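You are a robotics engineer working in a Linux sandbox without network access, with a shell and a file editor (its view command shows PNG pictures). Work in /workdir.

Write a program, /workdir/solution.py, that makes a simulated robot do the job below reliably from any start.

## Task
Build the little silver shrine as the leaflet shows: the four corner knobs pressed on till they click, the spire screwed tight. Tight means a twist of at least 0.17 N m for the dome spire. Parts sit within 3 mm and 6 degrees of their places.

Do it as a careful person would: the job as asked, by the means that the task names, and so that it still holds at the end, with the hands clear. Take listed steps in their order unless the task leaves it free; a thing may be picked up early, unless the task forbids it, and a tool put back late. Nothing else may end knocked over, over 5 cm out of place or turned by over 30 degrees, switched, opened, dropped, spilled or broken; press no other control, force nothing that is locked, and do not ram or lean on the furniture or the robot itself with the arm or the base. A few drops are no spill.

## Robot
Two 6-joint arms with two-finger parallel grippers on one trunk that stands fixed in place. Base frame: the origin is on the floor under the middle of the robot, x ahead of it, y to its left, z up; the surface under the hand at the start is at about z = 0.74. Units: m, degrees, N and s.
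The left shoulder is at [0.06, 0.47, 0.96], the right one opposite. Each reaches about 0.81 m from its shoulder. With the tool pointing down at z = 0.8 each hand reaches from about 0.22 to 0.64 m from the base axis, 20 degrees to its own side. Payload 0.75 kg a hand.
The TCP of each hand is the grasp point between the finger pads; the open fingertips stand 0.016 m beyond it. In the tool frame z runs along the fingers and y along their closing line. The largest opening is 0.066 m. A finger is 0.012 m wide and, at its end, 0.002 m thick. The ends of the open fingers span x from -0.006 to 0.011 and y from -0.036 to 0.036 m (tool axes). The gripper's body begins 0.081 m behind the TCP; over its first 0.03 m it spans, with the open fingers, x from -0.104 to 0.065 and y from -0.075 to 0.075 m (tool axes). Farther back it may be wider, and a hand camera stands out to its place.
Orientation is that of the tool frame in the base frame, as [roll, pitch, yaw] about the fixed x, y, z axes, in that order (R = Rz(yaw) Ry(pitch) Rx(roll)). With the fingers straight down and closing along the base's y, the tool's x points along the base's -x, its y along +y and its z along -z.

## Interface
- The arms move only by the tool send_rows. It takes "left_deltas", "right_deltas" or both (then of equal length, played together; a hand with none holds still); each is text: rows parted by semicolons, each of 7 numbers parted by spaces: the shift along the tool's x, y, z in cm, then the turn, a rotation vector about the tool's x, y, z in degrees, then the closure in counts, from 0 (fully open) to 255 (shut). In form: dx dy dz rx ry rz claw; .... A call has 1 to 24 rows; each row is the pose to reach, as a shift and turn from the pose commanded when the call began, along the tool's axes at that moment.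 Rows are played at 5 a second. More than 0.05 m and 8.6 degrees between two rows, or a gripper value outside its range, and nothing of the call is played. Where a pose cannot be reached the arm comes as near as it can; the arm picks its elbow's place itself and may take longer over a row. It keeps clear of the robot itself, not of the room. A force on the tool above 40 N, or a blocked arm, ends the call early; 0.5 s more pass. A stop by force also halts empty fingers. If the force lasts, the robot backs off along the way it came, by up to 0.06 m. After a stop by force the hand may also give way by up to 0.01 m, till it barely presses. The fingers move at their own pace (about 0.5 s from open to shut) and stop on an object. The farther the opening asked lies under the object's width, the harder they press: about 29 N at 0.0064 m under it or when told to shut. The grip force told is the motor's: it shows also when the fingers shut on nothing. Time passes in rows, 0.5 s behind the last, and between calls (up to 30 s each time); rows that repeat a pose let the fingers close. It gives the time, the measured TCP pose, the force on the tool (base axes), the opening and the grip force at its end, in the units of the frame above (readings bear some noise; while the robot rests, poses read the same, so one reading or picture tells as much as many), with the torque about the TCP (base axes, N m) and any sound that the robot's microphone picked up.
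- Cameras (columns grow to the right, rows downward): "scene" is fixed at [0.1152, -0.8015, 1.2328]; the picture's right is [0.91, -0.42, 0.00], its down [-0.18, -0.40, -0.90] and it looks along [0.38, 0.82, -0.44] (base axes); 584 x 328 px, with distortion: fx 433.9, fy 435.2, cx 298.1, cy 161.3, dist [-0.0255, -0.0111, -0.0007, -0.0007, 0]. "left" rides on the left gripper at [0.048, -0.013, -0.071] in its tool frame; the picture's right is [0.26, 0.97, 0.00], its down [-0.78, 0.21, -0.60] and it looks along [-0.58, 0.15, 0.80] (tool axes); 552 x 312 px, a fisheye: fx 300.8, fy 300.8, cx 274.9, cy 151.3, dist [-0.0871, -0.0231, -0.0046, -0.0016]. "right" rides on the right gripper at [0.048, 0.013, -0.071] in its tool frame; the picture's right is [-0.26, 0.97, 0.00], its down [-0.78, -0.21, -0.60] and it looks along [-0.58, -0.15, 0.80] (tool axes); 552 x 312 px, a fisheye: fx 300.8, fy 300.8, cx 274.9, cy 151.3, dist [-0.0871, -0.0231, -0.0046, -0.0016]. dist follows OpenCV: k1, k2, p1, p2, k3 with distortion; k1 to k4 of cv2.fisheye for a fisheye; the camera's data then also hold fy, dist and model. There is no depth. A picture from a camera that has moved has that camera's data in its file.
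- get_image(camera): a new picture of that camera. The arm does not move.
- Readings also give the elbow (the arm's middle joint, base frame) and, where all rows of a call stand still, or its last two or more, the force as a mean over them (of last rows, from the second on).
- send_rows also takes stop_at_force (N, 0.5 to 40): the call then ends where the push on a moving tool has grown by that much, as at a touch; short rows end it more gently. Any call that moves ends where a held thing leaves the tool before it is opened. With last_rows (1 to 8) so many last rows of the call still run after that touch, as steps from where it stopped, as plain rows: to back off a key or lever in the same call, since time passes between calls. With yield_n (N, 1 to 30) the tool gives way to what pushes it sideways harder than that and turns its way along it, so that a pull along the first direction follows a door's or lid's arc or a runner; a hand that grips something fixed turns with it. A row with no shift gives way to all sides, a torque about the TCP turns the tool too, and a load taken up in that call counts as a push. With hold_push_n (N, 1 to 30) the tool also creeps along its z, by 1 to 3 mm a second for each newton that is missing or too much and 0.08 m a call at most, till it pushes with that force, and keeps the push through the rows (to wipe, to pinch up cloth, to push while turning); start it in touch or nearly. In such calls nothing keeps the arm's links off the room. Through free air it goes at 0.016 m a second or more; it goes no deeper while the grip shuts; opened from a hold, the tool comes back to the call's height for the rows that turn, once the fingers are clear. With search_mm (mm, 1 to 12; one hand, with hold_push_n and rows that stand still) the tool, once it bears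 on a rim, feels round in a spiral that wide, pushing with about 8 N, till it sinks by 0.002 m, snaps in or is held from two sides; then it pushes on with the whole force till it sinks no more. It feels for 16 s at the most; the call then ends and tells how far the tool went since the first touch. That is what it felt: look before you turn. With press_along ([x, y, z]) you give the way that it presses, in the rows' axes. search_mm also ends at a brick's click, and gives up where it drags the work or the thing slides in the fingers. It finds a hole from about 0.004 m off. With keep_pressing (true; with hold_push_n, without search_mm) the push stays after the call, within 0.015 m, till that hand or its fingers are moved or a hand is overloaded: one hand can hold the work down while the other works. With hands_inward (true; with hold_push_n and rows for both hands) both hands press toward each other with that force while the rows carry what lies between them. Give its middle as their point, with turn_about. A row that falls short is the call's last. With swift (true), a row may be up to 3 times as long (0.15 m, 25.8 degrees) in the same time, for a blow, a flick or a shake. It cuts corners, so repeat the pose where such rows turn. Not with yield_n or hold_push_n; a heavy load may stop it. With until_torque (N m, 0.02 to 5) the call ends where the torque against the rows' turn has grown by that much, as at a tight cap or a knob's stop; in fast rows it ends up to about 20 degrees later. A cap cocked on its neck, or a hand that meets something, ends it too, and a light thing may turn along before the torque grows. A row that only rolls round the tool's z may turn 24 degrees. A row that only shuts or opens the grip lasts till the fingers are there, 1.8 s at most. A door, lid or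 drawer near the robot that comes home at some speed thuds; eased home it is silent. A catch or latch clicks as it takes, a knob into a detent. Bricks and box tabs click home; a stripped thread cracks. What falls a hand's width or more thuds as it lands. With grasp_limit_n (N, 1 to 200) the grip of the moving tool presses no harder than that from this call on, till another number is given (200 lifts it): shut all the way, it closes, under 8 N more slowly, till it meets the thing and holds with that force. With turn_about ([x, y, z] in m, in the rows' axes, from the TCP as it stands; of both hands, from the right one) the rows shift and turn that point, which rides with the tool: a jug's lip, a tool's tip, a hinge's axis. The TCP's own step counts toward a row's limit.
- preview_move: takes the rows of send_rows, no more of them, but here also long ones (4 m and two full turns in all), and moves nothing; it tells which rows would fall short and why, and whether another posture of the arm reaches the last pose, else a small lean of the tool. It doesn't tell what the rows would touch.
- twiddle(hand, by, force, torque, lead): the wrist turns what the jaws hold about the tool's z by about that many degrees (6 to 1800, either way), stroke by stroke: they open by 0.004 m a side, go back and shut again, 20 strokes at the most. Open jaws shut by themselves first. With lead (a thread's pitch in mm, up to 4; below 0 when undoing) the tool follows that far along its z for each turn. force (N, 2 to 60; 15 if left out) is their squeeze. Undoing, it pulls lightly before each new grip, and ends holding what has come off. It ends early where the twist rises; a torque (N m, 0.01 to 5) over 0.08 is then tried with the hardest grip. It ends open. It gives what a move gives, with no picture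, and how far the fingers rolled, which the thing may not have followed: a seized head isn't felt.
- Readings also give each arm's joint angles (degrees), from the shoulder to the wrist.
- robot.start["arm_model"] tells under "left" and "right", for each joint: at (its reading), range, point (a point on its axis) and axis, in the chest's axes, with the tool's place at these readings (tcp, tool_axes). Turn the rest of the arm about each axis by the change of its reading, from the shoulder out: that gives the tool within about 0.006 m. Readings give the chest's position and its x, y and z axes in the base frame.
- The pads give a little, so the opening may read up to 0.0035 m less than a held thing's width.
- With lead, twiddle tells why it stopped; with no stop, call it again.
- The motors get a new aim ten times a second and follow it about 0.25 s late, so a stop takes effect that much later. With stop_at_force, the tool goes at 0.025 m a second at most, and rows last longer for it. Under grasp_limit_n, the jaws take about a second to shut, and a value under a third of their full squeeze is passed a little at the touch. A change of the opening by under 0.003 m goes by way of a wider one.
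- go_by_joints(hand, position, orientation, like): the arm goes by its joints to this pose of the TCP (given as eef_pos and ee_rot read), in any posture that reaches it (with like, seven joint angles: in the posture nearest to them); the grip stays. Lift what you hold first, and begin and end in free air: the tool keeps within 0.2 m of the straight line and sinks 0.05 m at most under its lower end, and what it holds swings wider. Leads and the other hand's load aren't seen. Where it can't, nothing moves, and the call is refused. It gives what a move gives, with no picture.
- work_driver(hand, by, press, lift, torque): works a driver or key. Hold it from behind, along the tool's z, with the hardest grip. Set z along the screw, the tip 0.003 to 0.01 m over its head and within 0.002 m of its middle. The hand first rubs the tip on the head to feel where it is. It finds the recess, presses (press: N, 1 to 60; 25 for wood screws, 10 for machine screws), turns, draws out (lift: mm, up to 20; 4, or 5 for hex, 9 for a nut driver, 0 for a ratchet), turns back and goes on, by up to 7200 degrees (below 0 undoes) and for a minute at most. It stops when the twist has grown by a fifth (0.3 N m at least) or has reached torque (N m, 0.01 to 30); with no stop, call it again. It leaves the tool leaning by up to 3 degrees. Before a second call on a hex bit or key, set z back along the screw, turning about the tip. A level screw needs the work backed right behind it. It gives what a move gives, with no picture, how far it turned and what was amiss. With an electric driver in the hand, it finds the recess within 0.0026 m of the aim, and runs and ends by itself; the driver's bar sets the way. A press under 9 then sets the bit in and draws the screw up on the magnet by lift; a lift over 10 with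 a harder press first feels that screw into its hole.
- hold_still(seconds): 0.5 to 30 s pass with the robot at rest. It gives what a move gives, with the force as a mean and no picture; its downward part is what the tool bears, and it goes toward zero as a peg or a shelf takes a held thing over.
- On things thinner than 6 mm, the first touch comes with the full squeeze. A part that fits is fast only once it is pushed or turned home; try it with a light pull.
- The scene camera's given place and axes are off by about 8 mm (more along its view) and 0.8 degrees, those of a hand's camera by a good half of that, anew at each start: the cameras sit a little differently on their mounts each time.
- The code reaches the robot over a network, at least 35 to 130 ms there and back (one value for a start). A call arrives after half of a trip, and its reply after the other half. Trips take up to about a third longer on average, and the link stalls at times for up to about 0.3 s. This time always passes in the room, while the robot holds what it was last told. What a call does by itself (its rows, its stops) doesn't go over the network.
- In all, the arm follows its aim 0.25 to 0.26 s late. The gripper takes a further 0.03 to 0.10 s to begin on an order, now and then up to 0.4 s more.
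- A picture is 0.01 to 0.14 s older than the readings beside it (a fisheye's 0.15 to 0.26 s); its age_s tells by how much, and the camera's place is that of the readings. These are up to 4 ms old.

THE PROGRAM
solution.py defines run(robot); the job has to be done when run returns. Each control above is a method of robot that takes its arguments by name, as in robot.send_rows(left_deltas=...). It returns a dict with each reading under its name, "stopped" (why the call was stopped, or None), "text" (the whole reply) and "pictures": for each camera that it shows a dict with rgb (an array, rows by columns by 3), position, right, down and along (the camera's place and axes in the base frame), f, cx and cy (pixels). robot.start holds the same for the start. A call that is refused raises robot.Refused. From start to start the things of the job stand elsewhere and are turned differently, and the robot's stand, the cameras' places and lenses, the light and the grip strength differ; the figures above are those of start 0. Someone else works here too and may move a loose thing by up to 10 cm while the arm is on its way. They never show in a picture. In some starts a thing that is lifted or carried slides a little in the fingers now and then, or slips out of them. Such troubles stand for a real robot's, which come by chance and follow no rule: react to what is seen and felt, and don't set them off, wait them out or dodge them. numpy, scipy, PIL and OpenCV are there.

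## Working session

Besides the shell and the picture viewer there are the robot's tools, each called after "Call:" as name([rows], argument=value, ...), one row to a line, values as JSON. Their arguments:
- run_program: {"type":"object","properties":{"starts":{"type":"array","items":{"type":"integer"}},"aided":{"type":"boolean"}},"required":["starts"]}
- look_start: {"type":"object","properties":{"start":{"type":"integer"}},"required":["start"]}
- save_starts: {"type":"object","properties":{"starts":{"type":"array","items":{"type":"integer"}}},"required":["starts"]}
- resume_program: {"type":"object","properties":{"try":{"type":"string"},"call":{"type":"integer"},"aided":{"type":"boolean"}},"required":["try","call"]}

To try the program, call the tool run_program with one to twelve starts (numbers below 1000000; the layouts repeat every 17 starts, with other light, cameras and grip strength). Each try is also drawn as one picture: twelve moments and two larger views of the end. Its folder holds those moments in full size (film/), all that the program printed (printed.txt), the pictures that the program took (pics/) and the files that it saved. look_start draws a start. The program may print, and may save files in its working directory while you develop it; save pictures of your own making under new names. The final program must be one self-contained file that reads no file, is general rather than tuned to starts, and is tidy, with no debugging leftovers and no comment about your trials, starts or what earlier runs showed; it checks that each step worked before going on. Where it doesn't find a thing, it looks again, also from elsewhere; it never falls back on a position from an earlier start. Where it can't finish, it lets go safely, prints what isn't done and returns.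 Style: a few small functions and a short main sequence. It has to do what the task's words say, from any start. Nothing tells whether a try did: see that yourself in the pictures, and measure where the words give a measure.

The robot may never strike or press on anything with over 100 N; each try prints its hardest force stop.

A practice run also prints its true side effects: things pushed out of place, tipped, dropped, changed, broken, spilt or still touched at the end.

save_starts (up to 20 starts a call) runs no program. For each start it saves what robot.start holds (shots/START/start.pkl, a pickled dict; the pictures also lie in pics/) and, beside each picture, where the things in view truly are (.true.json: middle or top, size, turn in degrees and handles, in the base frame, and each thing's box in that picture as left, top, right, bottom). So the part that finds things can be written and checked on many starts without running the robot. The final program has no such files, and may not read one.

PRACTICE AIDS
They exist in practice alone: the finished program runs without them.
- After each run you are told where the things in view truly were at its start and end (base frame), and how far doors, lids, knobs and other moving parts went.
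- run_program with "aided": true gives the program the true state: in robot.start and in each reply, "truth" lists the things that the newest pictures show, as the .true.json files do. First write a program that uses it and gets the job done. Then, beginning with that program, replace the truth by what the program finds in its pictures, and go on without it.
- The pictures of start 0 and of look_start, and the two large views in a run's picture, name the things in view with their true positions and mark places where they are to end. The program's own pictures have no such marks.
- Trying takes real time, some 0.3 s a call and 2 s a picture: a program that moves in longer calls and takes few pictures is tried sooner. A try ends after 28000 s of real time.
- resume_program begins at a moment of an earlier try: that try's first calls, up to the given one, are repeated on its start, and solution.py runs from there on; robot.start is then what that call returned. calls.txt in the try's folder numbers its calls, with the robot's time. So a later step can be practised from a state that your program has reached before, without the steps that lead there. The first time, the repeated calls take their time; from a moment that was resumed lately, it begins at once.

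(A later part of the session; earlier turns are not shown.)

```bash
cd /workdir; cat src/d_arm.py src/e_parts.py src/f_calibration.py
```

```text
# -------------------------------------------------------------------- arms

UPPER_ARM, ELBOW_OFFSET, FOREARM, HAND = 0.3059, 11.31 * DEG, 0.300, 0.1997
JOINT_RANGE = np.array([[-165, -100, 34, -165, 12, -168], [165, 68, 152, 165, 122, 168]]) * DEG
JOINT_STIFFNESS = np.array([200, 200, 200, 40, 40, 40])
SHOULDER, ROLL = np.eye(6)[[1, 5]]
USUAL_OFFSETS = 1.0 * DEG * SHOULDER
FULL_OPENING = 0.0661
STRETCHED = 0.56


class Arm:
    """One arm. Its poses are true ones: the readings put right by the joints' offsets.

    While it holds a part (load), hold is the part's pose in the tool's frame.
    """

    def __init__(self, robot, side):
        self.robot, self.side = robot, side
        self.sign = 1 if side == "right" else -1
        self.shoulder = np.add(robot.start["arm_model"][side]["point"][1], robot.start["chest position"])
        self.offsets = USUAL_OFFSETS
        self.base_error = np.zeros(3)
        self.mount = nominal_mount(self.sign)
        self.claw, self.sounds = 0, ""
        self.aim = self.load = self.hold = self.grasp = None
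        self.note(robot.start)

    def forward(self, q):
        elbow = UPPER_ARM * np.array([np.sin(q[1] + ELBOW_OFFSET), 0, np.cos(q[1] + ELBOW_OFFSET)])
        return (shift(self.shoulder) @ turn(q[0] * Z) @ shift(elbow) @ turn((q[1] + q[2]) * Y)
                @ shift(FOREARM * Z) @ turn(q[3] * Z) @ turn(q[4] * Y) @ turn(q[5] * Z) @ shift(HAND * Z))

    def backward(self, pose):
        x, y, z = (pose[:3, 3] - HAND * pose[:3, 2] - self.shoulder).tolist()
        cosine = (x * x + y * y + z * z - UPPER_ARM ** 2 - FOREARM ** 2) / (2 * UPPER_ARM * FOREARM)
        swing, bend = atan2(y, x), acos(max(-1, min(1, cosine)))
        upper = atan2(hypot(x, y), z) - atan2(FOREARM * sin(bend), UPPER_ARM + FOREARM * cos(bend))
        out, pitch = np.array([cos(swing), sin(swing), 0]), upper + bend
        rest = np.array([cos(pitch) * out - sin(pitch) * Z, [-out[1], out[0], 0], sin(pitch) * out + cos(pitch) * Z]) @ pose[:3, :3]
        return np.array([swing, upper - ELBOW_OFFSET, bend + ELBOW_OFFSET, atan2(rest[1, 2], rest[0, 2]),
                         acos(max(-1, min(1, rest[2, 2]))), atan2(rest[2, 1], -rest[2, 0])])

    def true_pose(self, q):
        return shift(self.base_error) @ self.forward(q + self.offsets)

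    def joints_for(self, pose):
        return self.backward(shift(-self.base_error) @ pose) - self.offsets

    @property
    def tool(self):
        return self.true_pose(self.q)

    def jacobian(self, q, point=0 * Z):
        """How a point of the tool moves with each joint."""
        places = np.array([apply(self.true_pose(q + 1e-4 * step), point) for step in np.eye(7, 6)])
        return (places[:6] - places[6]).T / 1e-4

    def room(self, pose):
        """How far the nearest joint is from its limit at this pose; below zero, it is out of reach."""
        q = self.joints_for(pose)
        return min((q - JOINT_RANGE[0]).min(), (JOINT_RANGE[1] - q).min())

    def within_reach(self, pose):
        """The pose drawn toward the shoulder, or from it, as far as the arm needs."""
        inward = unit((self.shoulder - pose[:3, 3]) * [1, 1, 0])
        steps = sorted(np.arange(-0.1, 0.2, 0.005), key=abs)
        return max((shift(inward * step) @ pose for step in steps), key=lambda drawn: min(self.room(drawn), 0))

    def distance(self, points):
        return length(points[..., :2] - self.shoulder[:2])

    def bearing(self, point):
        """The compass direction from the shoulder to a point."""
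        return np.arctan2(point[1] - self.shoulder[1], point[0] - self.shoulder[0])

    def viewing(self, point, orientation, distance):
        """The tool's pose from which the point shows at that distance, just above the fingertips."""
        sight = self.mount[:3, 3] + distance * unit(np.array([-0.42, -0.11 * self.sign, 0.9]))
        return shift(point) @ orientation @ shift(-sight)

    def bands(self, q):
        """How far each joint sags past its aim, and how far friction lets it rest on either side of that."""
        lever = -self.jacobian(q)[2]
        shoulder = 0.35 + 3.4 * lever[1] - 1.9 * lever[2]
        return (np.array([0, shoulder, 0.38, 2.3 * lever[3], 2.3 * lever[4], 0]) * DEG,
                np.array([0.1, 0.82 * shoulder, 0.38, 0.15, 0.2, 0.15]) * DEG)

    def note(self, reply):
        pose = shift(reply[self.side + "_eef_pos"])
        pose[:3, :3] = Rotation.from_euler("xyz", reply[self.side + "_ee_rot"], degrees=True).as_matrix()
        self.q = self.backward(pose)
        self.opening = reply[self.side + "_gripper_width"]
        self.sounds += f" {reply.get('heard') or ''}"
        if self.load:
            self.load.pose = self.tool @ self.hold
        return reply

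    def take_aim(self):
        """Gives the motors an absolute aim, as rows count from an aim that a stop leaves unknown."""
        aim = self.leaning(0)
        pose = self.forward(aim)
        angles = Rotation.from_matrix(pose[:3, :3]).as_euler("xyz", degrees=True)
        self.note(self.robot.go_by_joints(hand=self.side, position=pose[:3, 3].tolist(), orientation=angles.tolist()))
        self.aim = aim

    def send(self, aims, **options):
        """Plays motor aims as rows, and tells why the call was stopped, if it was."""
        if self.aim is None:
            self.take_aim()
        origin = inverse(self.forward(self.aim))
        steps = [origin @ self.forward(q) for q in aims]
        rows = [" ".join(f"{value:.4f}" for value in (*step[:3, 3] * 100, *turn_of(step) / DEG)) for step in steps]
        text = ";".join(f"{row} {self.claw}" for row in rows)
        reply = self.note(self.robot.send_rows(**{self.side + "_deltas": text}, **options))
        stopped = reply["stopped"] or ("out of reach" if "out of reach" in reply["text"] else None)
        self.aim = None if stopped else aims[-1]
        return stopped

    def play(self, aims):
        for first in range(0, len(aims), 24):
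            stopped = self.send(aims[first:first + 24])
            if stopped:
                raise Trouble(f"the {self.side} arm was stopped: {stopped}")

    def steer(self, path):
        """Motor aims for a path of joint angles, beyond them by what sag and friction hold back.

        A joint that is to rest is aimed at the middle of its friction, where it does not creep.
        """
        if self.aim is None:
            self.take_aim()
        aims, lag = [], self.q - self.aim
        for before, q in zip([self.q] + path, path):
            way, (sag, friction) = np.sign(q - before), self.bands(q)
            needed = sag - way * friction
            short = (way * (lag - needed) > 0) | (abs(q - self.q) > 1.5 * DEG)
            lag = np.where(abs(q - before) < 0.02 * DEG, sag, np.where(short, needed, lag))
            aims.append(q - lag)
        return aims

    def follow(self, path, settle=True):
        """Moves through joint angles; the shoulder is weak when the arm is stretched, and rises slowly then."""
        aims = self.steer(path)
        rows = [self.aim]
        for aim in aims:
            start, end = self.forward(rows[-1]), self.forward(aim)
            step, stretched = step_to(start, end), self.distance(start[:3, 3]) > STRETCHED
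            pieces = max(length(step[:3]) / 0.046, length(step[3:]) / (8 * DEG), stretched * (rows[-1] - aim)[1] / (1.2 * DEG))
            rows += list(np.linspace(rows[-1], aim, int(pieces) + 2)[1:])
        self.play(rows[1:] + rows[-1:] + [rows[-1], path[-1] - self.bands(path[-1])[0]] * settle)

    def through(self, poses):
        """Joint angles, a row apart, that lead from pose to pose."""
        path = [self.q]
        for q in map(self.joints_for, poses):
            tools = [self.forward(angles) for angles in np.linspace(path[-1], q, 9)]
            steps = np.array([step_to(a, b) for a, b in zip(tools, tools[1:])])
            count = 8 * max(length(steps[:, :3]).max() / 0.04, length(steps[:, 3:]).max() / (7.5 * DEG))
            path += list(np.linspace(path[-1], q, int(count + 0.99) + 1)[1:])
        return path[1:] or [q]

    def slide(self, *goals, pace=0.008):
        """Goes from pose to pose on straight lines, by pace a row."""
        path = []
        for start, goal in zip((self.tool,) + goals, goals):
            step = step_to(start, goal)
            count = int(max(length(step[:3]) / pace, length(step[3:]) / (6 * DEG))) + 1
            path += [self.joints_for(nudge(start, step * k / count)) for k in range(1, count + 1)]
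        self.follow(path)

    def line_up(self, point, place):
        """Trims the swing and the elbow till the shoulder alone can lower a point of the tool onto a place."""
        for _ in range(5):
            change = np.linalg.solve(self.jacobian(self.q, point)[:, :3], place - apply(self.tool, point))
            change = np.clip(change, -0.8 * DEG, 0.8 * DEG) * (abs(change) > np.array([0.05, np.inf, 0.11]) * DEG)
            if not change.any():
                return
            self.follow([self.q + np.r_[change, 0, 0, 0]], settle=False)

    def dip(self, point, height):
        """Lowers a point of the tool to a height by the shoulder alone, so that a touch moves no other joint."""
        drop = apply(self.tool, point)[2] - height
        if drop > 0.5 * MM:
            angles = np.linspace(0, drop / -self.jacobian(self.q, point)[2, 1], int(drop / (3 * MM)) + 2)[1:]
            self.follow([self.q + angle * SHOULDER for angle in angles], settle=False)

    def feel_down(self, drop):
        """Lowers the tool straight, in short steps, till something holds it back."""
        start, steps = self.tool, np.linspace(0, drop, int(drop / (4 * MM)) + 2)[1:]
        for step, aim in zip(steps, self.steer([self.joints_for(raised(start, -step)) for step in steps])):
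            self.play([aim, aim])
            if self.tool[2, 3] > start[2, 3] - step + 2.5 * MM:
                return

    def heave(self, point, rise):
        """Raises a point of the tool by the elbow and the wrist, while the shoulder only holds."""
        def miss(change):
            tool = self.true_pose(self.q + np.insert(change, 1, 0))
            return np.r_[(apply(tool, point) - apply(goal, point)) / (0.1 * MM), turn_of(tool @ inverse(goal)) / DEG]

        goal = raised(self.tool, rise)
        change = np.insert(least_squares(miss, np.zeros(5)).x, 1, -0.2 * DEG)
        self.follow(list(np.linspace(self.q, self.q + change, 7)[1:]))

    def leaning(self, force, point=0 * Z, q=None):
        """The aim at which a point of the tool presses down with about this force, and no joint is driven aside."""
        q = self.q if q is None else q
        sag, friction = self.bands(q)
        return q - sag - force * self.jacobian(q, point)[2] / JOINT_STIFFNESS + (force > 0) * friction * SHOULDER

    def lean(self, force, point=0 * Z, q=None):
        aim = self.leaning(force, point, q)
        self.play(list(np.linspace(aim if self.aim is None else self.aim, aim, 4)[1:]) + [aim])

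    def preset(self, opening):
        """Sets the opening that the fingers take during the next move."""
        self.claw = int(np.clip(round(255 * (1 - opening / FULL_OPENING)), 0, 255))

    def set_opening(self, opening):
        if self.aim is None:
            self.take_aim()
        self.preset(opening)
        self.play([self.aim] * 3)

    def look(self):
        return Picture(self.robot.get_image(camera=self.side)["pictures"][self.side], self)


# ------------------------------------------------------------------- parts
# Each part's frame stands on the middle of its foot. The plinth's steps are at its -y side.

class Kind:
    """A kind of part (mm and degrees).

    places: where it goes on the plinth (x, y, z, yaw), and depth: how far it goes in or over there.
    waist: the height of its bulk. grip: the pads' height on it and its width there.
    lean: how far the hand may lean while fitting it. lying: the tilt at which it lies when tipped over.
    """

    def __init__(self, name, shape, places=(), depth=0, waist=0, grip=(0, 0), lean=31, lying=0, round=True, holder=None):
        self.name, self.shape, self.round, self.holder = name, shape, round, holder
        self.places = [shift(np.array(place[:3]) * MM) @ turn(place[3] * DEG * Z) for place in places]
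        self.depth, self.waist, self.grip_height, self.width = np.array([depth, waist, *grip]) * MM
        self.lean, self.lying = lean * DEG, lying * DEG
        self.low, self.high = shape.points.min(0), shape.points.max(0)
        self.flat = self.high[1] < 3 * MM
        self.showing = shape.solids[1:] if holder else shape.solids


def slot_holder(half):
    marks = [rectangle(half + 0.8, 2.45, 13), rectangle(half + 7, 8.5, 13)]
    return Kind("slot holder", Shape("wood", [block(half + 7, 8.5, 0, 13)], marks), round=False)


CORNERS = [(x, y) for y in (37, -37) for x in (-47, 47)]
RING_HOLDER = Kind("ring holder", Shape("wood", [lathe((13, 0), (13, 13))], [ring(6, 13), ring(13, 13)]))

PLINTH = Kind("plinth", Shape(
    "silver",
    [block(70, 60, 0, 7), block(60, 50, 7, 21), block(66, 56, 21, 24.5), block(21.9, 14, 0, 9.3, y=-64),
     block(21.9, 8.4, 9.3, 17.5, y=-58.4), lathe((2.85, 24.5), (2.85, 33.8), y=-4), block(23.3, 5, 24.5, 38, y=40)]
    + [block(5.1, 16.3, 24.5, 38, x=x) for x in (-50, 50)]
    + [lathe((10.3, 24.5), (10.3, 38), x=x, y=y) for x, y in CORNERS],
    [rectangle(20.8, 2.45, 38, y=40)] + [rectangle(2.45, 13.8, 38, x=x) for x in (-50, 50)]
    + [ring(6, 38, x, y) for x, y in CORNERS], spacing=2.5, creases=True),
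    [(0, 0, 0, 0)], waist=15, round=False)

CENTRE_PIN = Kind("centre pin", Shape("silver", [lathe((2.85, 0), (2.85, 9.3))]), [(0, -4, 24.5, 0)], grip=(8.5, 7.5))

SEAT = Kind("lotus seat", Shape(
    "gold", [lathe((20.6, 0), (20.6, 3.5), (17.5, 6)), lathe((17.5, 6), (21.2, 15), (21.2, 17.9), (17.4, 19.2))],
    [ring(17.4, 19.2)], spacing=2),
    [(0, -4, 24.5, 0)], depth=9.3, waist=10, grip=(12, 41.5), lean=43)

PANEL = Kind("arched panel", Shape(
    "gold", [plate(1.8, (20, 0), (20, 13)), plate(1.8, (29, 13), (29, 53.7), (22.3, 71.7), (0, 87))], spacing=2),
    [(0, 40, 25, 0)], depth=13, waist=35, grip=(52, 3.6), lean=54, round=False, holder=slot_holder(20))

RAILING = Kind("side railing", Shape(
    "gold", [plate(1.7, (13, 0), (13, 13)), plate(1.7, (22, 13), (22, 36), (0, 45.3))]),
    [(x, 0, 25, 90) for x in (-50, 50)], depth=13, waist=25, grip=(27, 3.4), lean=54, round=False, holder=slot_holder(13))

PILLAR = Kind("pillar", Shape(
    "silver", [lathe((5.1, 0), (5.1, 13)), lathe((9.7, 13), (9.7, 15.1), (7.4, 17.1)), lathe((7.4, 15), (7.4, 90.4)),
               lathe((7.4, 90.4), (9.9, 94.5), (9.9, 99)), lathe((3, 99), (3, 111.2), (1.2, 114.1))], [ring(9.9, 99)]),
    [(x, y, 25, 0) for x, y in CORNERS], depth=13, waist=60, grip=(76, 15.5), holder=RING_HOLDER)

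ROOF = Kind("roof", Shape(
    "silver", [block(66.4, 56.3, 0, 4.6), lathe((25.3, 4.6), (25.3, 20)), lathe((2.9, 20), (2.9, 69))],
    [ring(4.1, 4.6, x, y) for x, y in CORNERS] + [ring(25.3, 20)], spacing=2.5),
    [(0, 0, 124, 0)], depth=15, waist=4, grip=(14.5, 51), round=False)

KNOB = Kind("corner knob", Shape(
    "gold", [lathe((8.1, 0), (8.1, 11.2), (4.7, 15.1)), lathe((4.7, 15.1), (6.2, 18.5), (1.1, 27))], spacing=1),
    [(x, y, 129, 0) for x, y in CORNERS], depth=10, waist=9, grip=(10, 16), lean=24, lying=86)

DOME = Kind("dome", Shape(
    "silver", [lathe((24.5, 0), (28.7, 6.3), (28.4, 17.7), (21.6, 27), (11.8, 35)), lathe((11.8, 35), (11.3, 38.1))],
    [ring(11.3, 38.1), ring(3.6, 38.1)], spacing=2),
    [(0, 0, 144, 0)], depth=49, waist=14, grip=(11, 57))

SPIRE = Kind("spire", Shape(
    "gold", [lathe((12.8, 0), (12.8, 12.9), (6.6, 14.9)), lathe((6.6, 14.9), (10.9, 24.5), (1, 50.1))]),
    [(0, 0, 186, 0)], depth=7, waist=14, grip=(10, 25), lying=98)

LEAFLET = [SEAT, PANEL, RAILING, PILLAR, ROOF, KNOB, DOME, SPIRE]
LARGEST_FIRST = [PLINTH, ROOF, PILLAR, DOME, PANEL, SEAT, RAILING, SPIRE, KNOB]


class Part:
    """One part where it is believed to be. Once it is built in, place is its pose on the plinth."""

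    def __init__(self, kind, pose, place=None):
        self.kind, self.pose, self.place = kind, pose, place

    @property
    def at(self):
        return self.pose[:3, 3]

    @property
    def middle(self):
        return apply(self.pose, self.kind.waist * Z)

    def cloud(self):
        return apply(self.pose, self.kind.shape.cloud)


# ------------------------------------------------------------- calibration

def find_mount(arm, pictures):
    """Finds the camera's place on the hand from the outline of the open fingers."""
    fingers = Shape("dark", [finger_corners(FULL_OPENING, side, FINGER[:2]) / MM for side in (-1, 1)], spacing=1)
    fingers.weight[fingers.points[:, 2] < -0.030] = 0
    mean = Picture(dict(pictures[0].data, rgb=np.mean([picture.rgb for picture in pictures], 0)), arm)
    mean.free[:] = 1
    nominal = nominal_mount(arm.sign)
    fits = [Fit(mean, fingers, shift(depth * MM * nominal[:3, 2]), slack(6, 6, 6, 0.4, 0.4, 0.4), reach=30,
                camera=nominal, spreads=(6, 4, 3, 2, 1.5, 1.2), masked=False) for depth in (-6, 0, 6)]
    arm.mount = inverse(max(fits, key=lambda fit: fit.score).pose) @ nominal


def find_offsets(arms, sightings, guess):
    """Finds the joints' offsets, and the plinth's pose, from sightings of it: pictures, each with a fit."""
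    seen = [(picture, inverse(picture.pose) @ fit.pose) for picture, fit in sightings]
    scale = np.r_[50 * MM, 50 * MM, MM, 0.3 * DEG, 0.3 * DEG, 0.3,
                  np.tile([0.7 * DEG] * 3 + [2 * DEG] * 3 + [2 * MM, 2 * MM, 5 * MM], len(arms))]
    noise = np.array([MM, MM, 1.5 * MM, 0.6 * DEG, 0.6 * DEG, 0.4 * DEG])

    def adopt(scaled):
        for arm, values in zip(arms, (scaled * scale)[6:].reshape(-1, 9)):
            arm.offsets, arm.base_error = USUAL_OFFSETS + values[:6], values[6:]
        return nudge(guess, (scaled * scale)[:6])

    def misses(scaled):
        plinth = adopt(scaled)
        errors = [step_to(inverse(picture.pose) @ plinth, pose) / noise / max(1, length(pose[:3, 3]) / 0.22) ** 2
                  for picture, pose in seen]
        return np.r_[np.ravel(errors), scaled]

    return adopt(least_squares(misses, np.zeros(len(scale)), loss="soft_l1", max_nfev=25).x)
```

```bash
cd /workdir; cat src/g_bench.py src/h_planning.py
```

```text
# ------------------------------------------------------------------- bench

HAND_BODY = Shape("dark", [block(30, 75, -115, -81), block(52, 26, -150, -100, x=-52), block(15, 28, -100, -62, x=51),
                           block(38, 38, -235, -115)], spacing=40)
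HAND_FINGER = Shape("dark", [finger_corners(0, 1, pair) / MM for pair in (FINGER[:2], FINGER[1:])]
                    + [block(30, 19, -81, -62, y=24)], spacing=40)
HAND_CORNERS, FINGER_CORNERS = np.vstack(HAND_BODY.solids), np.vstack(HAND_FINGER.solids)
EASEL_SLOPE, BOARD_RIM = 0.5, 0.012
ROBOT_EDGE, ROBOT_MARGIN = np.array([0.15, 0.83]), 0.03


class Bench:
    """What is known of the work place: the arms, the parts, their holders, the board and the easel behind it."""

    def __init__(self, robot):
        self.arms = [Arm(robot, "right"), Arm(robot, "left")]
        self.unparked = list(self.arms)
        self.parts, self.holders = [], []
        self.surveys, self.tight = -1, False
        self.board = np.array([[0.2, -0.6], [0.7, 0.3]])
        self.easel = np.array([0, 0.6])

    @property
    def plinth(self):
        return self.built(PLINTH)[0]

    @property
    def top(self):
        """The part of the shrine that the next ones are fitted to."""
        return (self.built(ROOF) + [self.plinth])[0]

    @property
    def builder(self):
        return min(self.arms, key=lambda arm: arm.distance(self.plinth.at))

    def other_arm(self, arm):
        return self.arms[1 - self.arms.index(arm)]

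    def built(self, kind=None):
        return [part for part in self.parts if part.place is not None and kind in (None, part.kind)]

    def loose(self, kind=None):
        return [part for part in self.parts if part.place is None and kind in (None, part.kind)]

    def open_places(self, kind):
        """The places that still wait for a part of this kind, the farthest first."""
        places = [place for place in kind.places if all(length(part.place[:3, 3] - place[:3, 3]) > 0.01
                                                        for part in self.built(kind))]
        return sorted(places, key=lambda place: -self.builder.distance((self.plinth.pose @ place)[:3, 3]))

    def clicked(self):
        """How many knobs have been heard to snap on, and not to pop off again."""
        return sum(arm.sounds.count("snap") - arm.sounds.count("pop") for arm in self.arms)

    def update(self, part, pose):
        """Takes a new pose for a part; the parts of the shrine move as one."""
        part.pose = pose
        for other in self.built() if part.place is not None else ():
            other.pose = pose @ inverse(part.place) @ other.place

    def on_board(self, points, margin=0.0):
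        return ((points[..., :2] > self.board[0] - margin) & (points[..., :2] < self.board[1] + margin)).all(-1)

    def ground(self, points, margin=0.0):
        return np.where(self.on_board(points, margin), TRAY_TOP, TABLE_TOP)

    def dropped(self, kind, pose):
        """The pose at the height at which the part rests."""
        cloud = apply(pose, kind.shape.cloud)
        return shift((self.ground(cloud, -2 * MM) - cloud[:, 2]).max() * Z) @ pose

    def obstacles(self, parts):
        (x0, y0), (x1, y1) = self.board
        corners = np.array([[x0, y0, TRAY_TOP], [x1, y0, TRAY_TOP], [x1, y1, TRAY_TOP], [x0, y1, TRAY_TOP]])
        rim = [np.linspace(a, b, 150) for a, b in zip(corners, np.roll(corners, 1, 0))]
        return np.vstack(rim + [part.cloud() for part in parts + self.holders])

    def others(self, part):
        return self.obstacles([other for other in self.parts if other is not part])

    def screens(self, part):
        """The parts that may hide some of this one."""
        return [(other.kind.shape, other.pose) for other in self.parts + self.holders
                if other is not part and length((other.at - part.at)[:2]) < 0.14]

    def gaps(self, tool, opening, points, level=0.0):
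        """How far the hand keeps from the points, the easel and the robot, and how far above the ground it stays."""
        finger = FINGER_CORNERS + opening / 2 * Y
        corners = apply(tool, np.vstack([finger, finger * [1, -1, 1], HAND_CORNERS]))
        local = apply(inverse(tool), points[points[:, 2] > corners[:, 2].min() - 0.025])
        folded = np.c_[local[:, 0], abs(local[:, 1]) - opening / 2, local[:, 2]]
        body, fingers = local[local[:, 2] < -0.035], folded[(abs(local[:, 0]) < 0.055) & (folded[:, 1] < 0.07)]
        easel = np.polyval(self.easel, corners[:, 1]) + EASEL_SLOPE * (corners[:, 2] - TRAY_TOP) - corners[:, 0]
        robot = length(np.maximum(corners[:, [0, 2]] - ROBOT_EDGE, 0)) - ROBOT_MARGIN
        floor = np.maximum(self.ground(corners, 3 * MM), level)
        aside = (corners[:, 1] < self.board[0, 1] - 0.02) | (corners[:, 1] > self.board[1, 1] + 0.02)
        unknown = aside & (corners[:, 0] > 0.44) & (length(corners[:, :2] - tool[:2, 3]) > 0.07)
        return (np.r_[HAND_BODY.gap(body), HAND_FINGER.gap(fingers), easel - 0.005, robot],
                (corners[:, 2] - np.where(unknown, TABLE_TOP + 0.09, floor)).min())


# ---------------------------------------------------------------- planning

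SPINS = [turn(k * 15 * DEG * Z) for k in range(24)]
LEANS = [0] + [sign * lean * DEG for lean in (8, 16, 24, 31, 37, 43, 48, 54, 62, 76, 90) for sign in (1, -1)]
SKEWS = [0] + [sign * skew * DEG for skew in (3, 6, 10, 14, 18, 22, 26) for sign in (1, -1)]
PAD_X = 2.5 * MM
HOVER = 0.045
STROKE = 88 * DEG
TIGHT = 0.2
RELAY_COST = 12
FARTHEST_PLINTH = 0.525

Move = namedtuple("Move", "cost arm part grasp goal")
Goal = namedtuple("Goal", "pose cost base", defaults=(0, None))
NO_MOVE = Move(np.inf, None, None, None, None)


class Grasp:
    """A way to hold a part: the tool's pose in the part's frame, and the point between the pads in the tool's.

    For more reach the fingers may come at a plate askew (entry); it lies flat between them once it is lifted.
    """

    def __init__(self, kind, tool, pads, skew=0.0, cost=0.0):
        self.kind, self.tool, self.pads, self.skew, self.cost = kind, tool, pads, skew, cost
        self.point = apply(tool, pads)
        self.entry = tool @ shift(pads) @ turn(skew * X) @ shift(-pads)
        self.wide, self.ajar = (min(kind.width + extra, FULL_OPENING) for extra in (16 * MM, 8 * MM))

    def spun(self, spin):
        return Grasp(self.kind, spin @ self.tool, self.pads, self.skew)

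    def fits(self, opening):
        """Whether shut fingers at this opening have the part between them."""
        return max(1.2 * MM, self.kind.width - 5 * MM) < opening < self.kind.width + 2 * MM + 0.025 * abs(self.skew)


def grasps(kind, most_lean):
    """The grasps of a kind, the plainest first, apart from their spin about the part's axis."""
    for skew in SKEWS if kind.flat else [0]:
        for lean in (lean for lean in LEANS if abs(lean) <= min(most_lean, 54 * DEG if kind.flat else np.pi)):
            point = np.array([12 * MM * np.sin(lean) * kind.flat, 0, kind.grip_height])
            for depth in (10, 13.5):
                pads = np.array([PAD_X, 0, depth * MM])
                yield Grasp(kind, shift(point) @ turn((np.pi + lean) * Y) @ shift(-pads), pads, skew,
                            (lean / (16 * DEG)) ** 2 + 2 * abs(skew) / DEG + 2 * (depth > 10))


def pose_cost(bench, arm, tool, opening, points, rise, level=0.0):
    """How awkward it is to come down to this pose from so high; infinite where it can't be done."""
    if tool[2, 2] > -0.55:
        return np.inf
    room = min(arm.room(tool), arm.room(raised(tool, rise)), arm.room(backed(tool, 0.025)))
    if room < 0:
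        return np.inf
    gaps, height = bench.gaps(tool, opening, points, level)
    if gaps.min() < 2 * MM or height < 0.5 * MM:
        return np.inf
    crowding = 3 * np.log1p((np.clip(1 - gaps / (12 * MM), 0, 1) ** 2).sum())
    q = arm.joints_for(tool)
    return (crowding + max(0, 3 - height / MM) + max(0, 2 - room / (5 * DEG)) ** 2 + (q[5] / 3) ** 2
            + (max(0, 60 * DEG - q[2]) / (8 * DEG)) ** 2
            + (np.arccos(min(1, -tool[2, 2])) / (25 * DEG)) ** 2)


def put_costs(bench, arm, grasp, goal, points):
    """The cost of setting the part down at the goal, for each spin of the grasp; a base should be in view."""
    kind, costs = grasp.kind, np.full(24, np.inf)
    level = apply(goal.pose, kind.shape.cloud)[:, 2].min()
    toward = (goal.base.at - goal.pose[:3, 3]) * [1, 1, 0] / 0.06 if goal.base else 0 * Z
    for spin in range(0, 24, 12 if kind.flat else 1):
        tool = goal.pose @ SPINS[spin] @ grasp.tool
        rise = kind.depth + 0.014 if goal.base else 0.025
        costs[spin] = pose_cost(bench, arm, tool, grasp.ajar, points, rise, level) + 2 * (length(toward) + toward @ tool[:3, 0])
    return costs


def plan_move(bench, arm, part, goals, points, most_lean=np.pi):
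    """The cheapest way for the arm to take the part to one of the goals."""
    best = NO_MOVE
    for grasp in grasps(part.kind, most_lean):
        if grasp.cost + min(goal.cost for goal in goals) >= best.cost:
            continue
        pick = np.full(24, np.inf)
        for spin in range(0, 24, 12 if part.kind.flat else 1):
            pick[spin] = grasp.cost + pose_cost(bench, arm, part.pose @ SPINS[spin] @ grasp.entry, grasp.wide, points, 0.025)
        for goal in goals:
            if goal.cost + pick.min() < best.cost:
                put = put_costs(bench, arm, grasp, goal, points)
                total = goal.cost + pick + (put.min() if part.kind.round else np.minimum(put, np.roll(put, 12)))
                if total.min() < best.cost:
                    best = Move(total.min(), arm, part, grasp.spun(SPINS[total.argmin()]), goal)
    return best


def surroundings(bench, part):
    """The obstacles that there will be when this part's turn comes."""
    earlier = LEAFLET[:LEAFLET.index(part.kind)]
    shrine = [Part(kind, bench.plinth.pose @ place) for kind in earlier for place in kind.places]
    return bench.obstacles(shrine + [other for other in bench.parts if other is not part and other.kind not in earlier])


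def plan_fitting(bench, part, points):
    """The cheapest way to take the part straight to a place on the shrine."""
    places = bench.open_places(part.kind)[:1 if part.kind.round else None]
    goals = [Goal(bench.plinth.pose @ place, 0, bench.top) for place in places]
    return plan_move(bench, bench.builder, part, goals, points, part.kind.lean)


def effort(bench, part, points):
    """A measure of what it would take to get the part from where it is onto the shrine."""
    far = 2000 * max(0, bench.builder.distance(part.at) - 0.45)
    if part.pose[2, 2] > 0.5:
        return min(plan_fitting(bench, part, points).cost, 100 + far)
    upright = Goal(bench.dropped(part.kind, shift(part.at)))
    return 1000 + min(5 * plan_move(bench, bench.builder, part, [upright], points).cost, 400 + far)


def free_spots(bench, part, orientations):
    """Some poses on the board with room for the part, which suit the building arm alone or both arms."""
    kind, points = part.kind, bench.others(part)
    tree = cKDTree(points[points[:, 2] > TRAY_TOP + MM, :2])
    margin = min(kind.high[0], 0.03) + 0.015
    xs, ys = (np.arange(low + margin, high - margin, 0.01) for low, high in bench.board.T)
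    spots = np.array([[x, y, TRAY_TOP] for x in xs for y in ys])
    free = np.array([tree.query(spots[:, None, :2] + apply(turned, kind.shape.cloud[::3])[:, :2])[0].min(1)
                     for turned in orientations])
    free[:, tree.query(spots[:, :2])[0] < kind.high[1]] = 0
    near_shrine = np.maximum(0, 0.15 + kind.high[0] - length((spots - bench.plinth.at)[:, :2]))
    costs = (np.where(free > 6 * MM, np.maximum(0, 0.05 - free) / 0.015, np.inf) + near_shrine / 0.02
             + np.maximum(0, 0.31 - spots[:, 0]) / 0.02 + (np.maximum(0, bench.builder.distance(spots) - 0.53) / 0.03) ** 2)
    helper = bench.other_arm(bench.builder)
    for reach in (np.inf, 0.66, 0.57):
        left = costs + (np.maximum(0, helper.distance(spots) - reach) / 0.015) ** 2
        for _ in range(3):
            turned, spot = np.unravel_index(left.argmin(), left.shape)
            if left.min() < np.inf:
                yield bench.dropped(kind, shift(spots[spot]) @ orientations[turned])
            left[turned, length(spots - spots[spot]) < 0.04] = np.inf


def resting_places(bench, part):
    """Where a part might be set down for a new grip: in an empty holder, or on the board."""
    kind = part.kind
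    if kind.holder:
        return [Goal(holder.pose, 0, holder) for holder in bench.holders if holder.kind is kind.holder
                and all(length(other.at - holder.at) > 0.012 for other in bench.loose(kind))]
    poses = list(free_spots(bench, part, SPINS[:1] if kind.round else SPINS[:12:2]))
    if part.pose[2, 2] < 0.5:
        poses += [bench.dropped(kind, pose @ spin @ turn(kind.lying * Y)) for pose in poses[::4] for spin in SPINS[::3]]
    return [Goal(pose) for pose in poses]


def plan_relay(bench, part):
    """A move that leaves the part handier than it is now, if one is worth while."""
    later, now = surroundings(bench, part), bench.others(part)
    limit = effort(bench, part, later) - RELAY_COST
    if limit < 3:
        return None
    goals = [goal._replace(cost=effort(bench, Part(part.kind, goal.pose), later)) for goal in resting_places(bench, part)]
    goals = sorted((goal for goal in goals if goal.cost < limit), key=lambda goal: goal.cost)
    best = min((plan_move(bench, arm, part, goals, now) for arm in bench.arms if goals),
               key=lambda move: move.cost, default=NO_MOVE)
    return best if best.cost < limit else None


def next_move(bench, kind):
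    """What to do next toward fitting a part of this kind; first, parts that the shrine would hem in are moved off."""
    if kind in (PILLAR, ROOF) and not bench.built(kind):
        for part in bench.loose():
            if part.kind is not kind and length((part.at - bench.plinth.at)[:2]) < 0.14 + part.kind.high[0]:
                relay = plan_relay(bench, part)
                if relay:
                    return relay
    fittings = [plan_fitting(bench, part, bench.others(part)) for part in bench.loose(kind)]
    fittings = sorted((move for move in fittings if move.cost < np.inf), key=lambda move: move.cost)
    if fittings:
        fitting = fittings[-1 if kind.flat else 0]
        return plan_relay(bench, fitting.part) or fitting
    for part in bench.loose(kind):
        relay = plan_relay(bench, part)
        if relay:
            return relay
    raise Trouble(f"no {kind.name} was found within reach")


def plan_drag(bench, pin):
    """A move by its centre pin that draws the plinth toward the building arm, clear of everything else."""
    arm, plinth = bench.builder, bench.plinth
    points = bench.others(plinth)
    tree, cloud, goals = cKDTree(points[:, :2]), plinth.cloud()[:, :2], []
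    for angle in arm.bearing(plinth.at) + np.arange(-60, 61, 15) * DEG:
        for distance in np.arange(0.01, 0.11, 0.01):
            step = -distance * np.array([np.cos(angle), np.sin(angle), 0])
            free = tree.query(cloud + step[:2])[0].min()
            if free < min(6 * MM, tree.query(cloud)[0].min()):
                break
            far = max(0, arm.distance(plinth.at + step) - FARTHEST_PLINTH + 0.04)
            goals.append(Goal(shift(step) @ pin.pose, far / (4 * MM) + distance / 0.02 + max(0, 0.04 - free) / (4 * MM)))
    goals = sorted(goals, key=lambda goal: goal.cost)[:4]
    return plan_move(bench, arm, pin, goals, bench.others(None), CENTRE_PIN.lean) if goals else NO_MOVE


def plan_way(bench, arm, goal):
    """Joint angles that lead to a pose, over everything on the bench."""
    points, load = bench.others(arm.load), arm.load

    def clearance(tool):
        gaps, height = bench.gaps(tool, arm.opening, points)
        if load:
            local = apply(inverse(tool @ arm.hold), points)
            gaps = np.r_[gaps, np.maximum(load.kind.low - local, local - load.kind.high).max(1).min()]
        return min(gaps.min(), height)

    def leg(end, height, share):
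        rise = max(0, height - end[2, 3])
        return [arm.within_reach(righted(raised(end, rise * part), 1 - part * (1 - share)))
                for part in np.linspace(0, 1, int(rise / 0.04) + 2)[1:]]

    ends = arm.tool, goal
    margins = [min(0.7 * clearance(end), clearance(end) - 3 * MM) for end in ends]
    hang = max(0.02, apply(arm.hold, load.kind.shape.cloud)[:, 2].max()) if load else 0.02
    lowest = 0.835 + hang if length(goal[:2, 3] - arm.tool[:2, 3]) > 0.04 else 0
    for allowance, share in ((0, 1), (0, 0.5), (0, 0), (5 * MM, 1), (5 * MM, 0)):
        for height in (lowest, *np.arange(max(lowest, 0.85) + 0.03, 1.13, 0.03)):
            stops = leg(ends[0], height, share) + leg(goal, height, share)[::-1]
            way = arm.through(stops + [goal])
            tools = (arm.true_pose(q) for a, b in zip([arm.q] + way, way) for q in ((a + b) / 2, b))
            if min(map(arm.room, stops)) > -2 * DEG and all(
                    clearance(tool) + allowance > min(0.02, *(margin + 0.2 * length(tool[:2, 3] - end[:2, 3])
                                                              for margin, end in zip(margins, ends))) for tool in tools):
                return way
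    raise Trouble(f"the {arm.side} arm has no clear way")
```

```bash
cd /workdir; cat src/i_recognition.py src/j_survey.py; cat lg.sh lg2.sh; cat fv.py sh.py mkres.py
```

```text
# ------------------------------------------------------------- recognition
# Pictures are laid flat on the board's plane. There a part shows as the shadow that it would cast from the camera.

CELL = 1.5 * MM
MAP_CORNER = np.array([0.16, -0.66, TRAY_TOP])
MAP = MAP_CORNER + CELL * np.stack(np.meshgrid(np.arange(420), np.arange(680), 0), -1)[:, :, 0]


class Overhead:
    """A picture laid flat: how much each cell counts, and its evidence for (above zero) or against each material."""

    def __init__(self, picture):
        camera = picture.pose
        sight = apply(inverse(camera), MAP)
        pixels = picture.project(sight)
        self.picture, self.eye = picture, camera[:3, 3]
        self.weight = sample(picture.free, pixels) * (sight[..., 2] > 0.35 * length(sight))
        self.weight *= np.minimum(1, 0.33 / length(sight)).astype(np.float32) ** 3
        self.evidence = {name: (2 * sample(picture.made_of[name], pixels) - 1) * self.weight
                         for name in ("gold", "silver", "felt")}

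    def cells(self, points):
        scale = (self.eye[2] - TRAY_TOP) / np.maximum(self.eye[2] - points[..., 2:], 0.05)
        return (self.eye + (points - self.eye) * scale - MAP_CORNER)[..., :2] / CELL

    def weight_at(self, point):
        return cut(self.weight, self.cells(point).astype(int) - 10, (21, 21)).mean()

    def raised(self, layer, height):
        """A layer as it lies on a plane at that height."""
        origin, across = self.cells(MAP[[0, 0], [0, 1]] + (height - TRAY_TOP) * Z)
        scale = across[0] - origin[0]
        return cv2.warpAffine(layer, np.c_[scale * np.eye(2), origin], layer.shape[::-1], flags=cv2.WARP_INVERSE_MAP | 1)

    def shadow(self, solids, pose, margin=4):
        """The cells that the solids cover, as a small picture, and where its corner lies."""
        outlines = [self.cells(apply(pose, points)) for points in solids]
        low, high = np.vstack(outlines).min(0).astype(int) - margin, np.vstack(outlines).max(0).astype(int) + margin
        covered = np.zeros((high - low + 2)[::-1], np.uint8)
        for outline in outlines:
            cv2.fillConvexPoly(covered, cv2.convexHull((16 * (outline - low)).astype(np.int32)), 1, shift=4)
        return covered, low

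    def support(self, kind, pose, reach):
        """For each sideways step of a part, how well its shadow is filled and left bare around; and what that counts."""
        covered, low = self.shadow(kind.showing, pose)
        border = cv2.dilate(covered, np.ones((7, 7), np.uint8)) - covered
        pattern = (covered / covered.sum() - border / border.sum()).astype(np.float32)
        return (cv2.matchTemplate(cut(self.evidence[kind.shape.colour], low - reach, np.add(pattern.shape, 2 * reach)),
                                  pattern, cv2.TM_CCORR), (abs(pattern) * cut(self.weight, low, pattern.shape)).sum())

    def explain(self, part):
        """Takes a known part's shadow out of the evidence."""
        covered, low = self.shadow(part.kind.shape.solids, part.pose)
        left = 1 - cut(cv2.dilate(covered, np.ones((3, 3), np.uint8)), -low, self.weight.shape)
        for layer in (self.weight, *self.evidence.values()):
            layer *= left


def cut(image, corner, shape):
    """A piece of an image, with zeros where it reaches beyond."""
    return cv2.warpAffine(image, np.c_[np.eye(2), -corner], (int(shape[1]), int(shape[0])), flags=cv2.INTER_NEAREST)


def mosaic(views, material, height):
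    """The share of the views that show the material, for each cell of a plane at that height."""
    weight = sum(view.raised(view.weight, height) for view in views)
    return (sum(view.raised(view.evidence[material], height) for view in views) + weight) / (2 * weight + 0.3)


def blobs(views, kind, count):
    """The places with most of the kind's material in a patch of its size."""
    radius = kind.high[0] / CELL
    share = mosaic(views, kind.shape.colour, TRAY_TOP + kind.waist)
    patches = cv2.GaussianBlur(share, (0, 0), radius * 0.6) - cv2.GaussianBlur(share, (0, 0), radius * 1.2)
    peaks = (patches >= cv2.dilate(patches, np.ones((int(radius) * 2 + 1,) * 2))) & (patches > 0.03)
    return MAP[peaks][np.argsort(-patches[peaks])[:count]]


def rests(bench, kind, place):
    """The ways in which a part may rest with its middle over a place: upright, lying or tipped off the board."""
    yaws = [0] if kind.round else np.arange(0, 360 if kind is PLINTH else 180, 7.5) * DEG
    tilts = [np.eye(4)]
    if kind.lying:
        tilts += [turn(yaw * Z) @ turn(kind.lying * Y) for yaw in np.arange(0, 360, 20) * DEG]
    elif kind in (SEAT, DOME, ROOF):
        beyond = np.r_[place[:2] - bench.board[1], bench.board[0] - place[:2]]
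        tilts += [turn(tilt * DEG * (Y, -X, -Y, X)[beyond.argmax()]) for tilt in ((7,) if kind is ROOF else (15, 25, 35))
                  if -6 * MM < beyond.max() < 1.2 * kind.high[0]]
    for tilt in tilts:
        for yaw in yaws:
            yield bench.dropped(kind, shift(place) @ tilt @ turn(yaw * Z) @ shift(-kind.waist * Z))


def best_rest(views, bench, kind, place, reach, apart=False):
    """The best (score, pose) for a part near a place; with apart, each view may be off by itself."""
    views = [view for view in views if view.weight_at(place) > 0.1]
    reach, best = int(reach / CELL), (0, None)
    for pose in rests(bench, kind, place) if views else ():
        scores, counts = zip(*(view.support(kind, pose, reach) for view in views))
        total = sum(scores)
        score = (sum(each.max() for each in scores) if apart else total.max()) / (sum(counts) + 0.3)
        if score > best[0]:
            row, column = np.unravel_index(total.argmax(), total.shape)
            best = score, shift(CELL * np.array([column - reach, row - reach, 0])) @ pose
    return best


def edges_shown(views, kind, pose):
    """The share of a part's edges that the nearest pictures show."""
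    near = sorted(views, key=lambda view: -view.weight_at(apply(pose, kind.waist * Z)))[:6]
    fits = [Fit(view.picture, kind.shape, pose, slack(3, 3, 1, 2, 2, 4), 8) for view in near]
    return sum(fit.score * fit.seen for fit in fits) / (sum(fit.seen for fit in fits) + 0.3)


def recognise(views, bench, kinds):
    """Finds a part for each of the kinds, where the views show one."""
    found = []
    for kind in (kind for kind in LARGEST_FIRST if kind in kinds):
        rough = [best_rest(views, bench, kind, place, 0.01 + 0.3 * kind.high[0]) for place in blobs(views, kind, 14)]
        fine = [best_rest(views, bench, kind, apply(pose, kind.waist * Z), 0.005) for score, pose in rough if score > 0.27]
        rated = [(score * edges_shown(views, kind, pose), Part(kind, pose)) for score, pose in fine if score > 0.27]
        for score, part in sorted(rated, key=lambda entry: -entry[0]):
            wanted = sum(other.kind is kind for other in found) < kinds.count(kind)
            if wanted and score > 0.16 and all(length(part.middle - other.middle) > 0.015 for other in found):
                found.append(part)
                for view in views:
                    view.explain(part)
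    return found


def largest_patch(mask):
    _, labels, stats, _ = cv2.connectedComponentsWithStats(cv2.morphologyEx(mask.astype(np.uint8), cv2.MORPH_OPEN, np.ones((5, 5))))
    if len(stats) < 2:
        raise Trouble("the board and the leaflet were not found")
    return labels == 1 + stats[1:, cv2.CC_STAT_AREA].argmax()


def find_furniture(views, bench):
    """Finds the board by its felt, and the foot of the easel by the leaflet behind it."""
    felt = MAP[largest_patch(mosaic(views, "felt", TRAY_TOP) > 0.7)][:, :2]
    bench.board = np.percentile(felt, [0.3, 99.7], axis=0) + np.array([[-1], [1]]) * BOARD_RIM
    leaflet = largest_patch((mosaic(views, "silver", TRAY_TOP) > 0.6) & (MAP[..., 0] > bench.board[1, 0] + 0.005))
    rows = np.flatnonzero(leaflet.any(1))
    foot = MAP[rows, leaflet[rows].argmax(1)][len(rows) // 4:-len(rows) // 4]
    bench.easel = np.polyfit(foot[:, 1], foot[:, 0], 1)


# ------------------------------------------------------------------ survey

STATIONS = {"right": [(0.3, -0.4), (0.45, -0.4), (0.42, -0.15)], "left": [(0.45, 0.15), (0.3, 0)]}
STATION_SHIFTS = [(0, 0), (-0.04, 0.07), (0.04, -0.07), (-0.05, -0.08)]


def park(bench, arm):
    if arm in bench.unparked:
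        arm.follow(plan_way(bench, arm, shift([0.27, -0.42 * arm.sign, 1.06]) @ pointing_down(0)))
        bench.unparked.remove(arm)


def travel(bench, arm, goal):
    """Takes an arm to a pose, or as near as it reaches; the other arm first goes out of its way."""
    park(bench, bench.other_arm(arm))
    bench.unparked = [arm]
    arm.follow(plan_way(bench, arm, arm.within_reach(goal)))


def survey(bench, arm):
    """Pictures all round from the arm's stations, which are shifted from one survey to the next."""
    height = max([1.0] + [part.cloud()[:, 2].max() + 0.07 for part in bench.built()])
    pictures = []
    arm.preset(FULL_OPENING)
    for count, station in enumerate(STATIONS[arm.side]):
        place = np.r_[np.add(station, STATION_SHIFTS[bench.surveys % len(STATION_SHIFTS)]), height]
        for yaw in (-100, -35, 35, 100)[::(-1) ** count]:
            travel(bench, arm, shift(place) @ pointing_down(arm.bearing(place) + yaw * DEG))
            pictures.append(arm.look())
    return pictures


def circle(bench, arm, point):
    """Pictures of a point from several sides, with the wrist in several postures."""
    bearing, points = arm.bearing(point), np.vstack([point, bench.others(None)])
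    for yaw, lean, toward in ((-70, 20, 0), (0, 25, 0), (50, 10, 40), (130, 20, -30)):
        for distance, more in ((0.2, 0), (0.24, 10), (0.28, 15), (0.32, 25), (0.38, 35), (0.44, 45)):
            turned = pointing_down(bearing + yaw * DEG * arm.sign, min(lean + more, 55) * DEG, bearing + toward * DEG)
            pose = arm.viewing(point, turned, distance)
            if arm.room(pose) > 0 and pose[2, 3] > 0.92 and bench.gaps(pose, FULL_OPENING, points)[0].min() > 0.01:
                travel(bench, arm, pose)
                yield arm.look()
                break


def sight_plinth(pictures, guesses):
    """The guess, or its half turn, at which the pictures show the plinth best; and the clear sightings there."""
    best = (0.4, None, [])
    for guess in (guess @ spin for guess in guesses for spin in SPINS[::12]):
        fits = [Fit(picture, PLINTH.shape, guess, slack(20, 20, 20, 4, 4, 4), reach=36, spreads=(6, 4, 3, 2, 1.3, 1.1))
                for picture in pictures]
        whole = [(picture, fit) for picture, fit in zip(pictures, fits) if fit.seen > 0.6]
        score = sum(fit.score for _, fit in whole) / (len(whole) + 0.2)
        if score > best[0]:
            best = score, guess, [(picture, fit) for picture, fit in whole if fit.score > 0.42]
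    _, guess, sightings = best
    if not sightings:
        raise Trouble("the plinth was not found")
    return nudge(guess, np.median([step_to(guess, fit.pose) for _, fit in sightings], 0) * [1, 1, 0, 0, 0, 1]), sightings


def find_plinth(bench, pictures):
    views = [Overhead(picture) for picture in pictures]
    find_furniture(views, bench)
    found = [best_rest(views, bench, PLINTH, place, 0.035, apart=True) for place in blobs(views, PLINTH, 12)
             if bench.on_board(place)]
    guesses = [pose for score, pose in sorted(found, key=lambda entry: -entry[0])[:2] if score > 0]
    return sight_plinth(pictures, guesses + [plinth.pose for plinth in bench.built(PLINTH)])[0]


def calibrate(bench):
    """Finds the cameras' mounts, the plinth and the joints' offsets; gives the pictures that this took."""
    pictures, plinth = [], None
    for arm in bench.arms:
        own = survey(bench, arm)
        find_mount(arm, own)
        plinth = find_plinth(bench, own) if plinth is None else plinth
        pictures += [*own, *circle(bench, arm, plinth[:3, 3] + 0.02 * Z)]
    plinth, sightings = sight_plinth(pictures, [plinth])
    bench.parts = [Part(PLINTH, find_offsets(bench.arms, sightings, plinth), PLINTH.places[0])]
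    return pictures


def take_stock(bench):
    """Looks over the bench and finds every part that is not built in; for a missing one it looks from elsewhere too."""
    pictures = []
    for _ in range(2):
        bench.surveys += 1
        if not bench.parts:
            pictures += calibrate(bench)
        else:
            pictures += [picture for arm in bench.arms for picture in survey(bench, arm)]
            if not bench.built(ROOF):
                bench.update(bench.plinth, find_plinth(bench, pictures))
        views = [Overhead(picture) for picture in pictures]
        find_furniture(views, bench)
        for view in views:
            for part in bench.built():
                view.explain(part)
        wanted = [kind for kind in LEAFLET for _ in bench.open_places(kind)]
        bench.parts = bench.built() + recognise(views, bench, wanted)
        bench.holders += [Part(part.kind.holder, part.pose) for part in bench.loose() if part.kind.holder
                          and all(length(part.at - holder.at) > 0.015 for holder in bench.holders)]
        if len(bench.loose()) == len(wanted):
            return
# lg.sh run from to  : dev log lines between call numbers, without survey noise
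awk -v a=$2 -v b=$3 '{n=substr($1,2)+0; if(n>=a&&n<=b)print}' runs/$1/dev.txt | grep -vE "sight_plinth plinth|find_mount" | sed 's/  */ /g; s/\[ /[/g; s/(the readings are from.*//' | cut -c1-${4:-170}
# lg2.sh run from to : like lg.sh but only first+best in-hand fit, and only the last touch of each peck
bash lg.sh $1 $2 $3 ${4:-140} | awk '{ if ($2=="fit_from" && $1==last) next; if ($2=="fit_from") last=$1; print }' | grep -vE " (slide|line_up) " | sed 's/corner //; s/side //; s/arched //'
# fv.py cols scale run:pic[:k,k..]  overlays fits of that picture (k = index; g = guess of first; default best)
import sys
from dev import *
ims=[];RR={}
SH={k.name:k for k in LARGEST_FIRST+[RING_HOLDER,PANEL.holder]}
for a in sys.argv[3:]:
    r,n,*ks=a.split(':');n=int(n);R=RR.setdefault(r,None) or Run(r);RR[r]=R
    F=[l for l in R.L if l['call']=='tag' and l['name']=='fit' and l['pic']==n];p=R.pic(n)
    for k in (ks[0].split(',') if ks else ['b']):
        f=max((l for l in F if l['kind']==F[0]['kind']),key=lambda l:l['score']) if k=='b' else F[0] if k in'gn' else F[int(k)]
        T=f['guess'] if k=='g' else f['pose'];held=length(T[:3,3])<.2
        im=overlay(p,[(SH[f['kind']].shape,T)],sc=int(sys.argv[2]),pad=35,camera=p.arm.mount if held else None,text='%s %s %.2f'%(a[4:],k,f['score']))
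        if k=='n':im=overlay(p,[],sc=1,full=True)
        ims.append(im)
sheet(ims,int(sys.argv[1]))
# sh.py run cols scale n[:x0,y0,x1,y1]...
import sys;from dev import *
d=glob.glob(f'/workdir/runs/{sys.argv[1]}')[0];ims=[]
for k in sys.argv[4:]:
    k=k.split(':');i=cv2.imread(glob.glob(d+'/p%04d_*.png'%int(k[0]))[0])
    if len(k)>1: x0,y0,x1,y1=map(int,k[1].split(','));i=i[y0:y1,x0:x1]
    i=cv2.resize(i,None,fx=float(sys.argv[3]),fy=float(sys.argv[3]),interpolation=cv2.INTER_CUBIC);cv2.putText(i,k[0],(3,14),0,0.5,(0,255,255),1);ims.append(i)
sheet(ims,int(sys.argv[2]))
# mkres.py try call -> x_res.py: resumed(robot) gives a Bench in the state of the last checkpoint at or before that call
import sys,pickle,numpy as np
L=pickle.load(open(f'runs/{sys.argv[1]}/log.pkl','rb'));n=int(sys.argv[2])
def plain(x):
    if isinstance(x,dict):return {k:plain(v) for k,v in x.items()}
    if isinstance(x,(list,tuple)):return [plain(v) for v in x]
    if isinstance(x,(np.ndarray,np.generic)):return x.tolist()
    return x
c=[l for l in L if l['call']=='tag' and 'state' in l and l['n']<=n][-1]
start={k:v for k,v in L[0]['reply'].items() if k not in('pictures','truth','text')}
claw={'right':0,'left':0}
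for l in L:
    if l['n']<=n and l['call']=='send_rows':
        for s in claw:
            if s+'_deltas' in l['args']:claw[s]=int(l['args'][s+'_deltas'].split()[-1])
print('checkpoint',c.get('label'),c['n'],claw)
open('x_res.py','w').write(f'''RES = {plain(dict(state=c['state'],start=start,claw=claw,n=n))!r}
def resumed(robot):
    tap = Tap(robot); tap.start = dict(RES['start'], pictures={{}}); LOG[0]['reply'] = tap.start; STATE['n'] = RES['n']
    bench = Bench(tap); restore(bench, RES['state']); reply = tap.hold_still(seconds=0.5)
    for a in bench.arms:
        a.note(reply); a.claw = RES['claw'][a.side]
        if RES['state']['n'] != RES['n']: a.aim = None
    return bench
def run(robot):
    try: experiment(resumed(robot))
    except Exception: say(traceback.format_exc()); print(traceback.format_exc()[-300:])
    finally: say('END t=%.0f' % STATE['t']); pickle.dump(LOG, open('log.pkl', 'wb'))
''')
```

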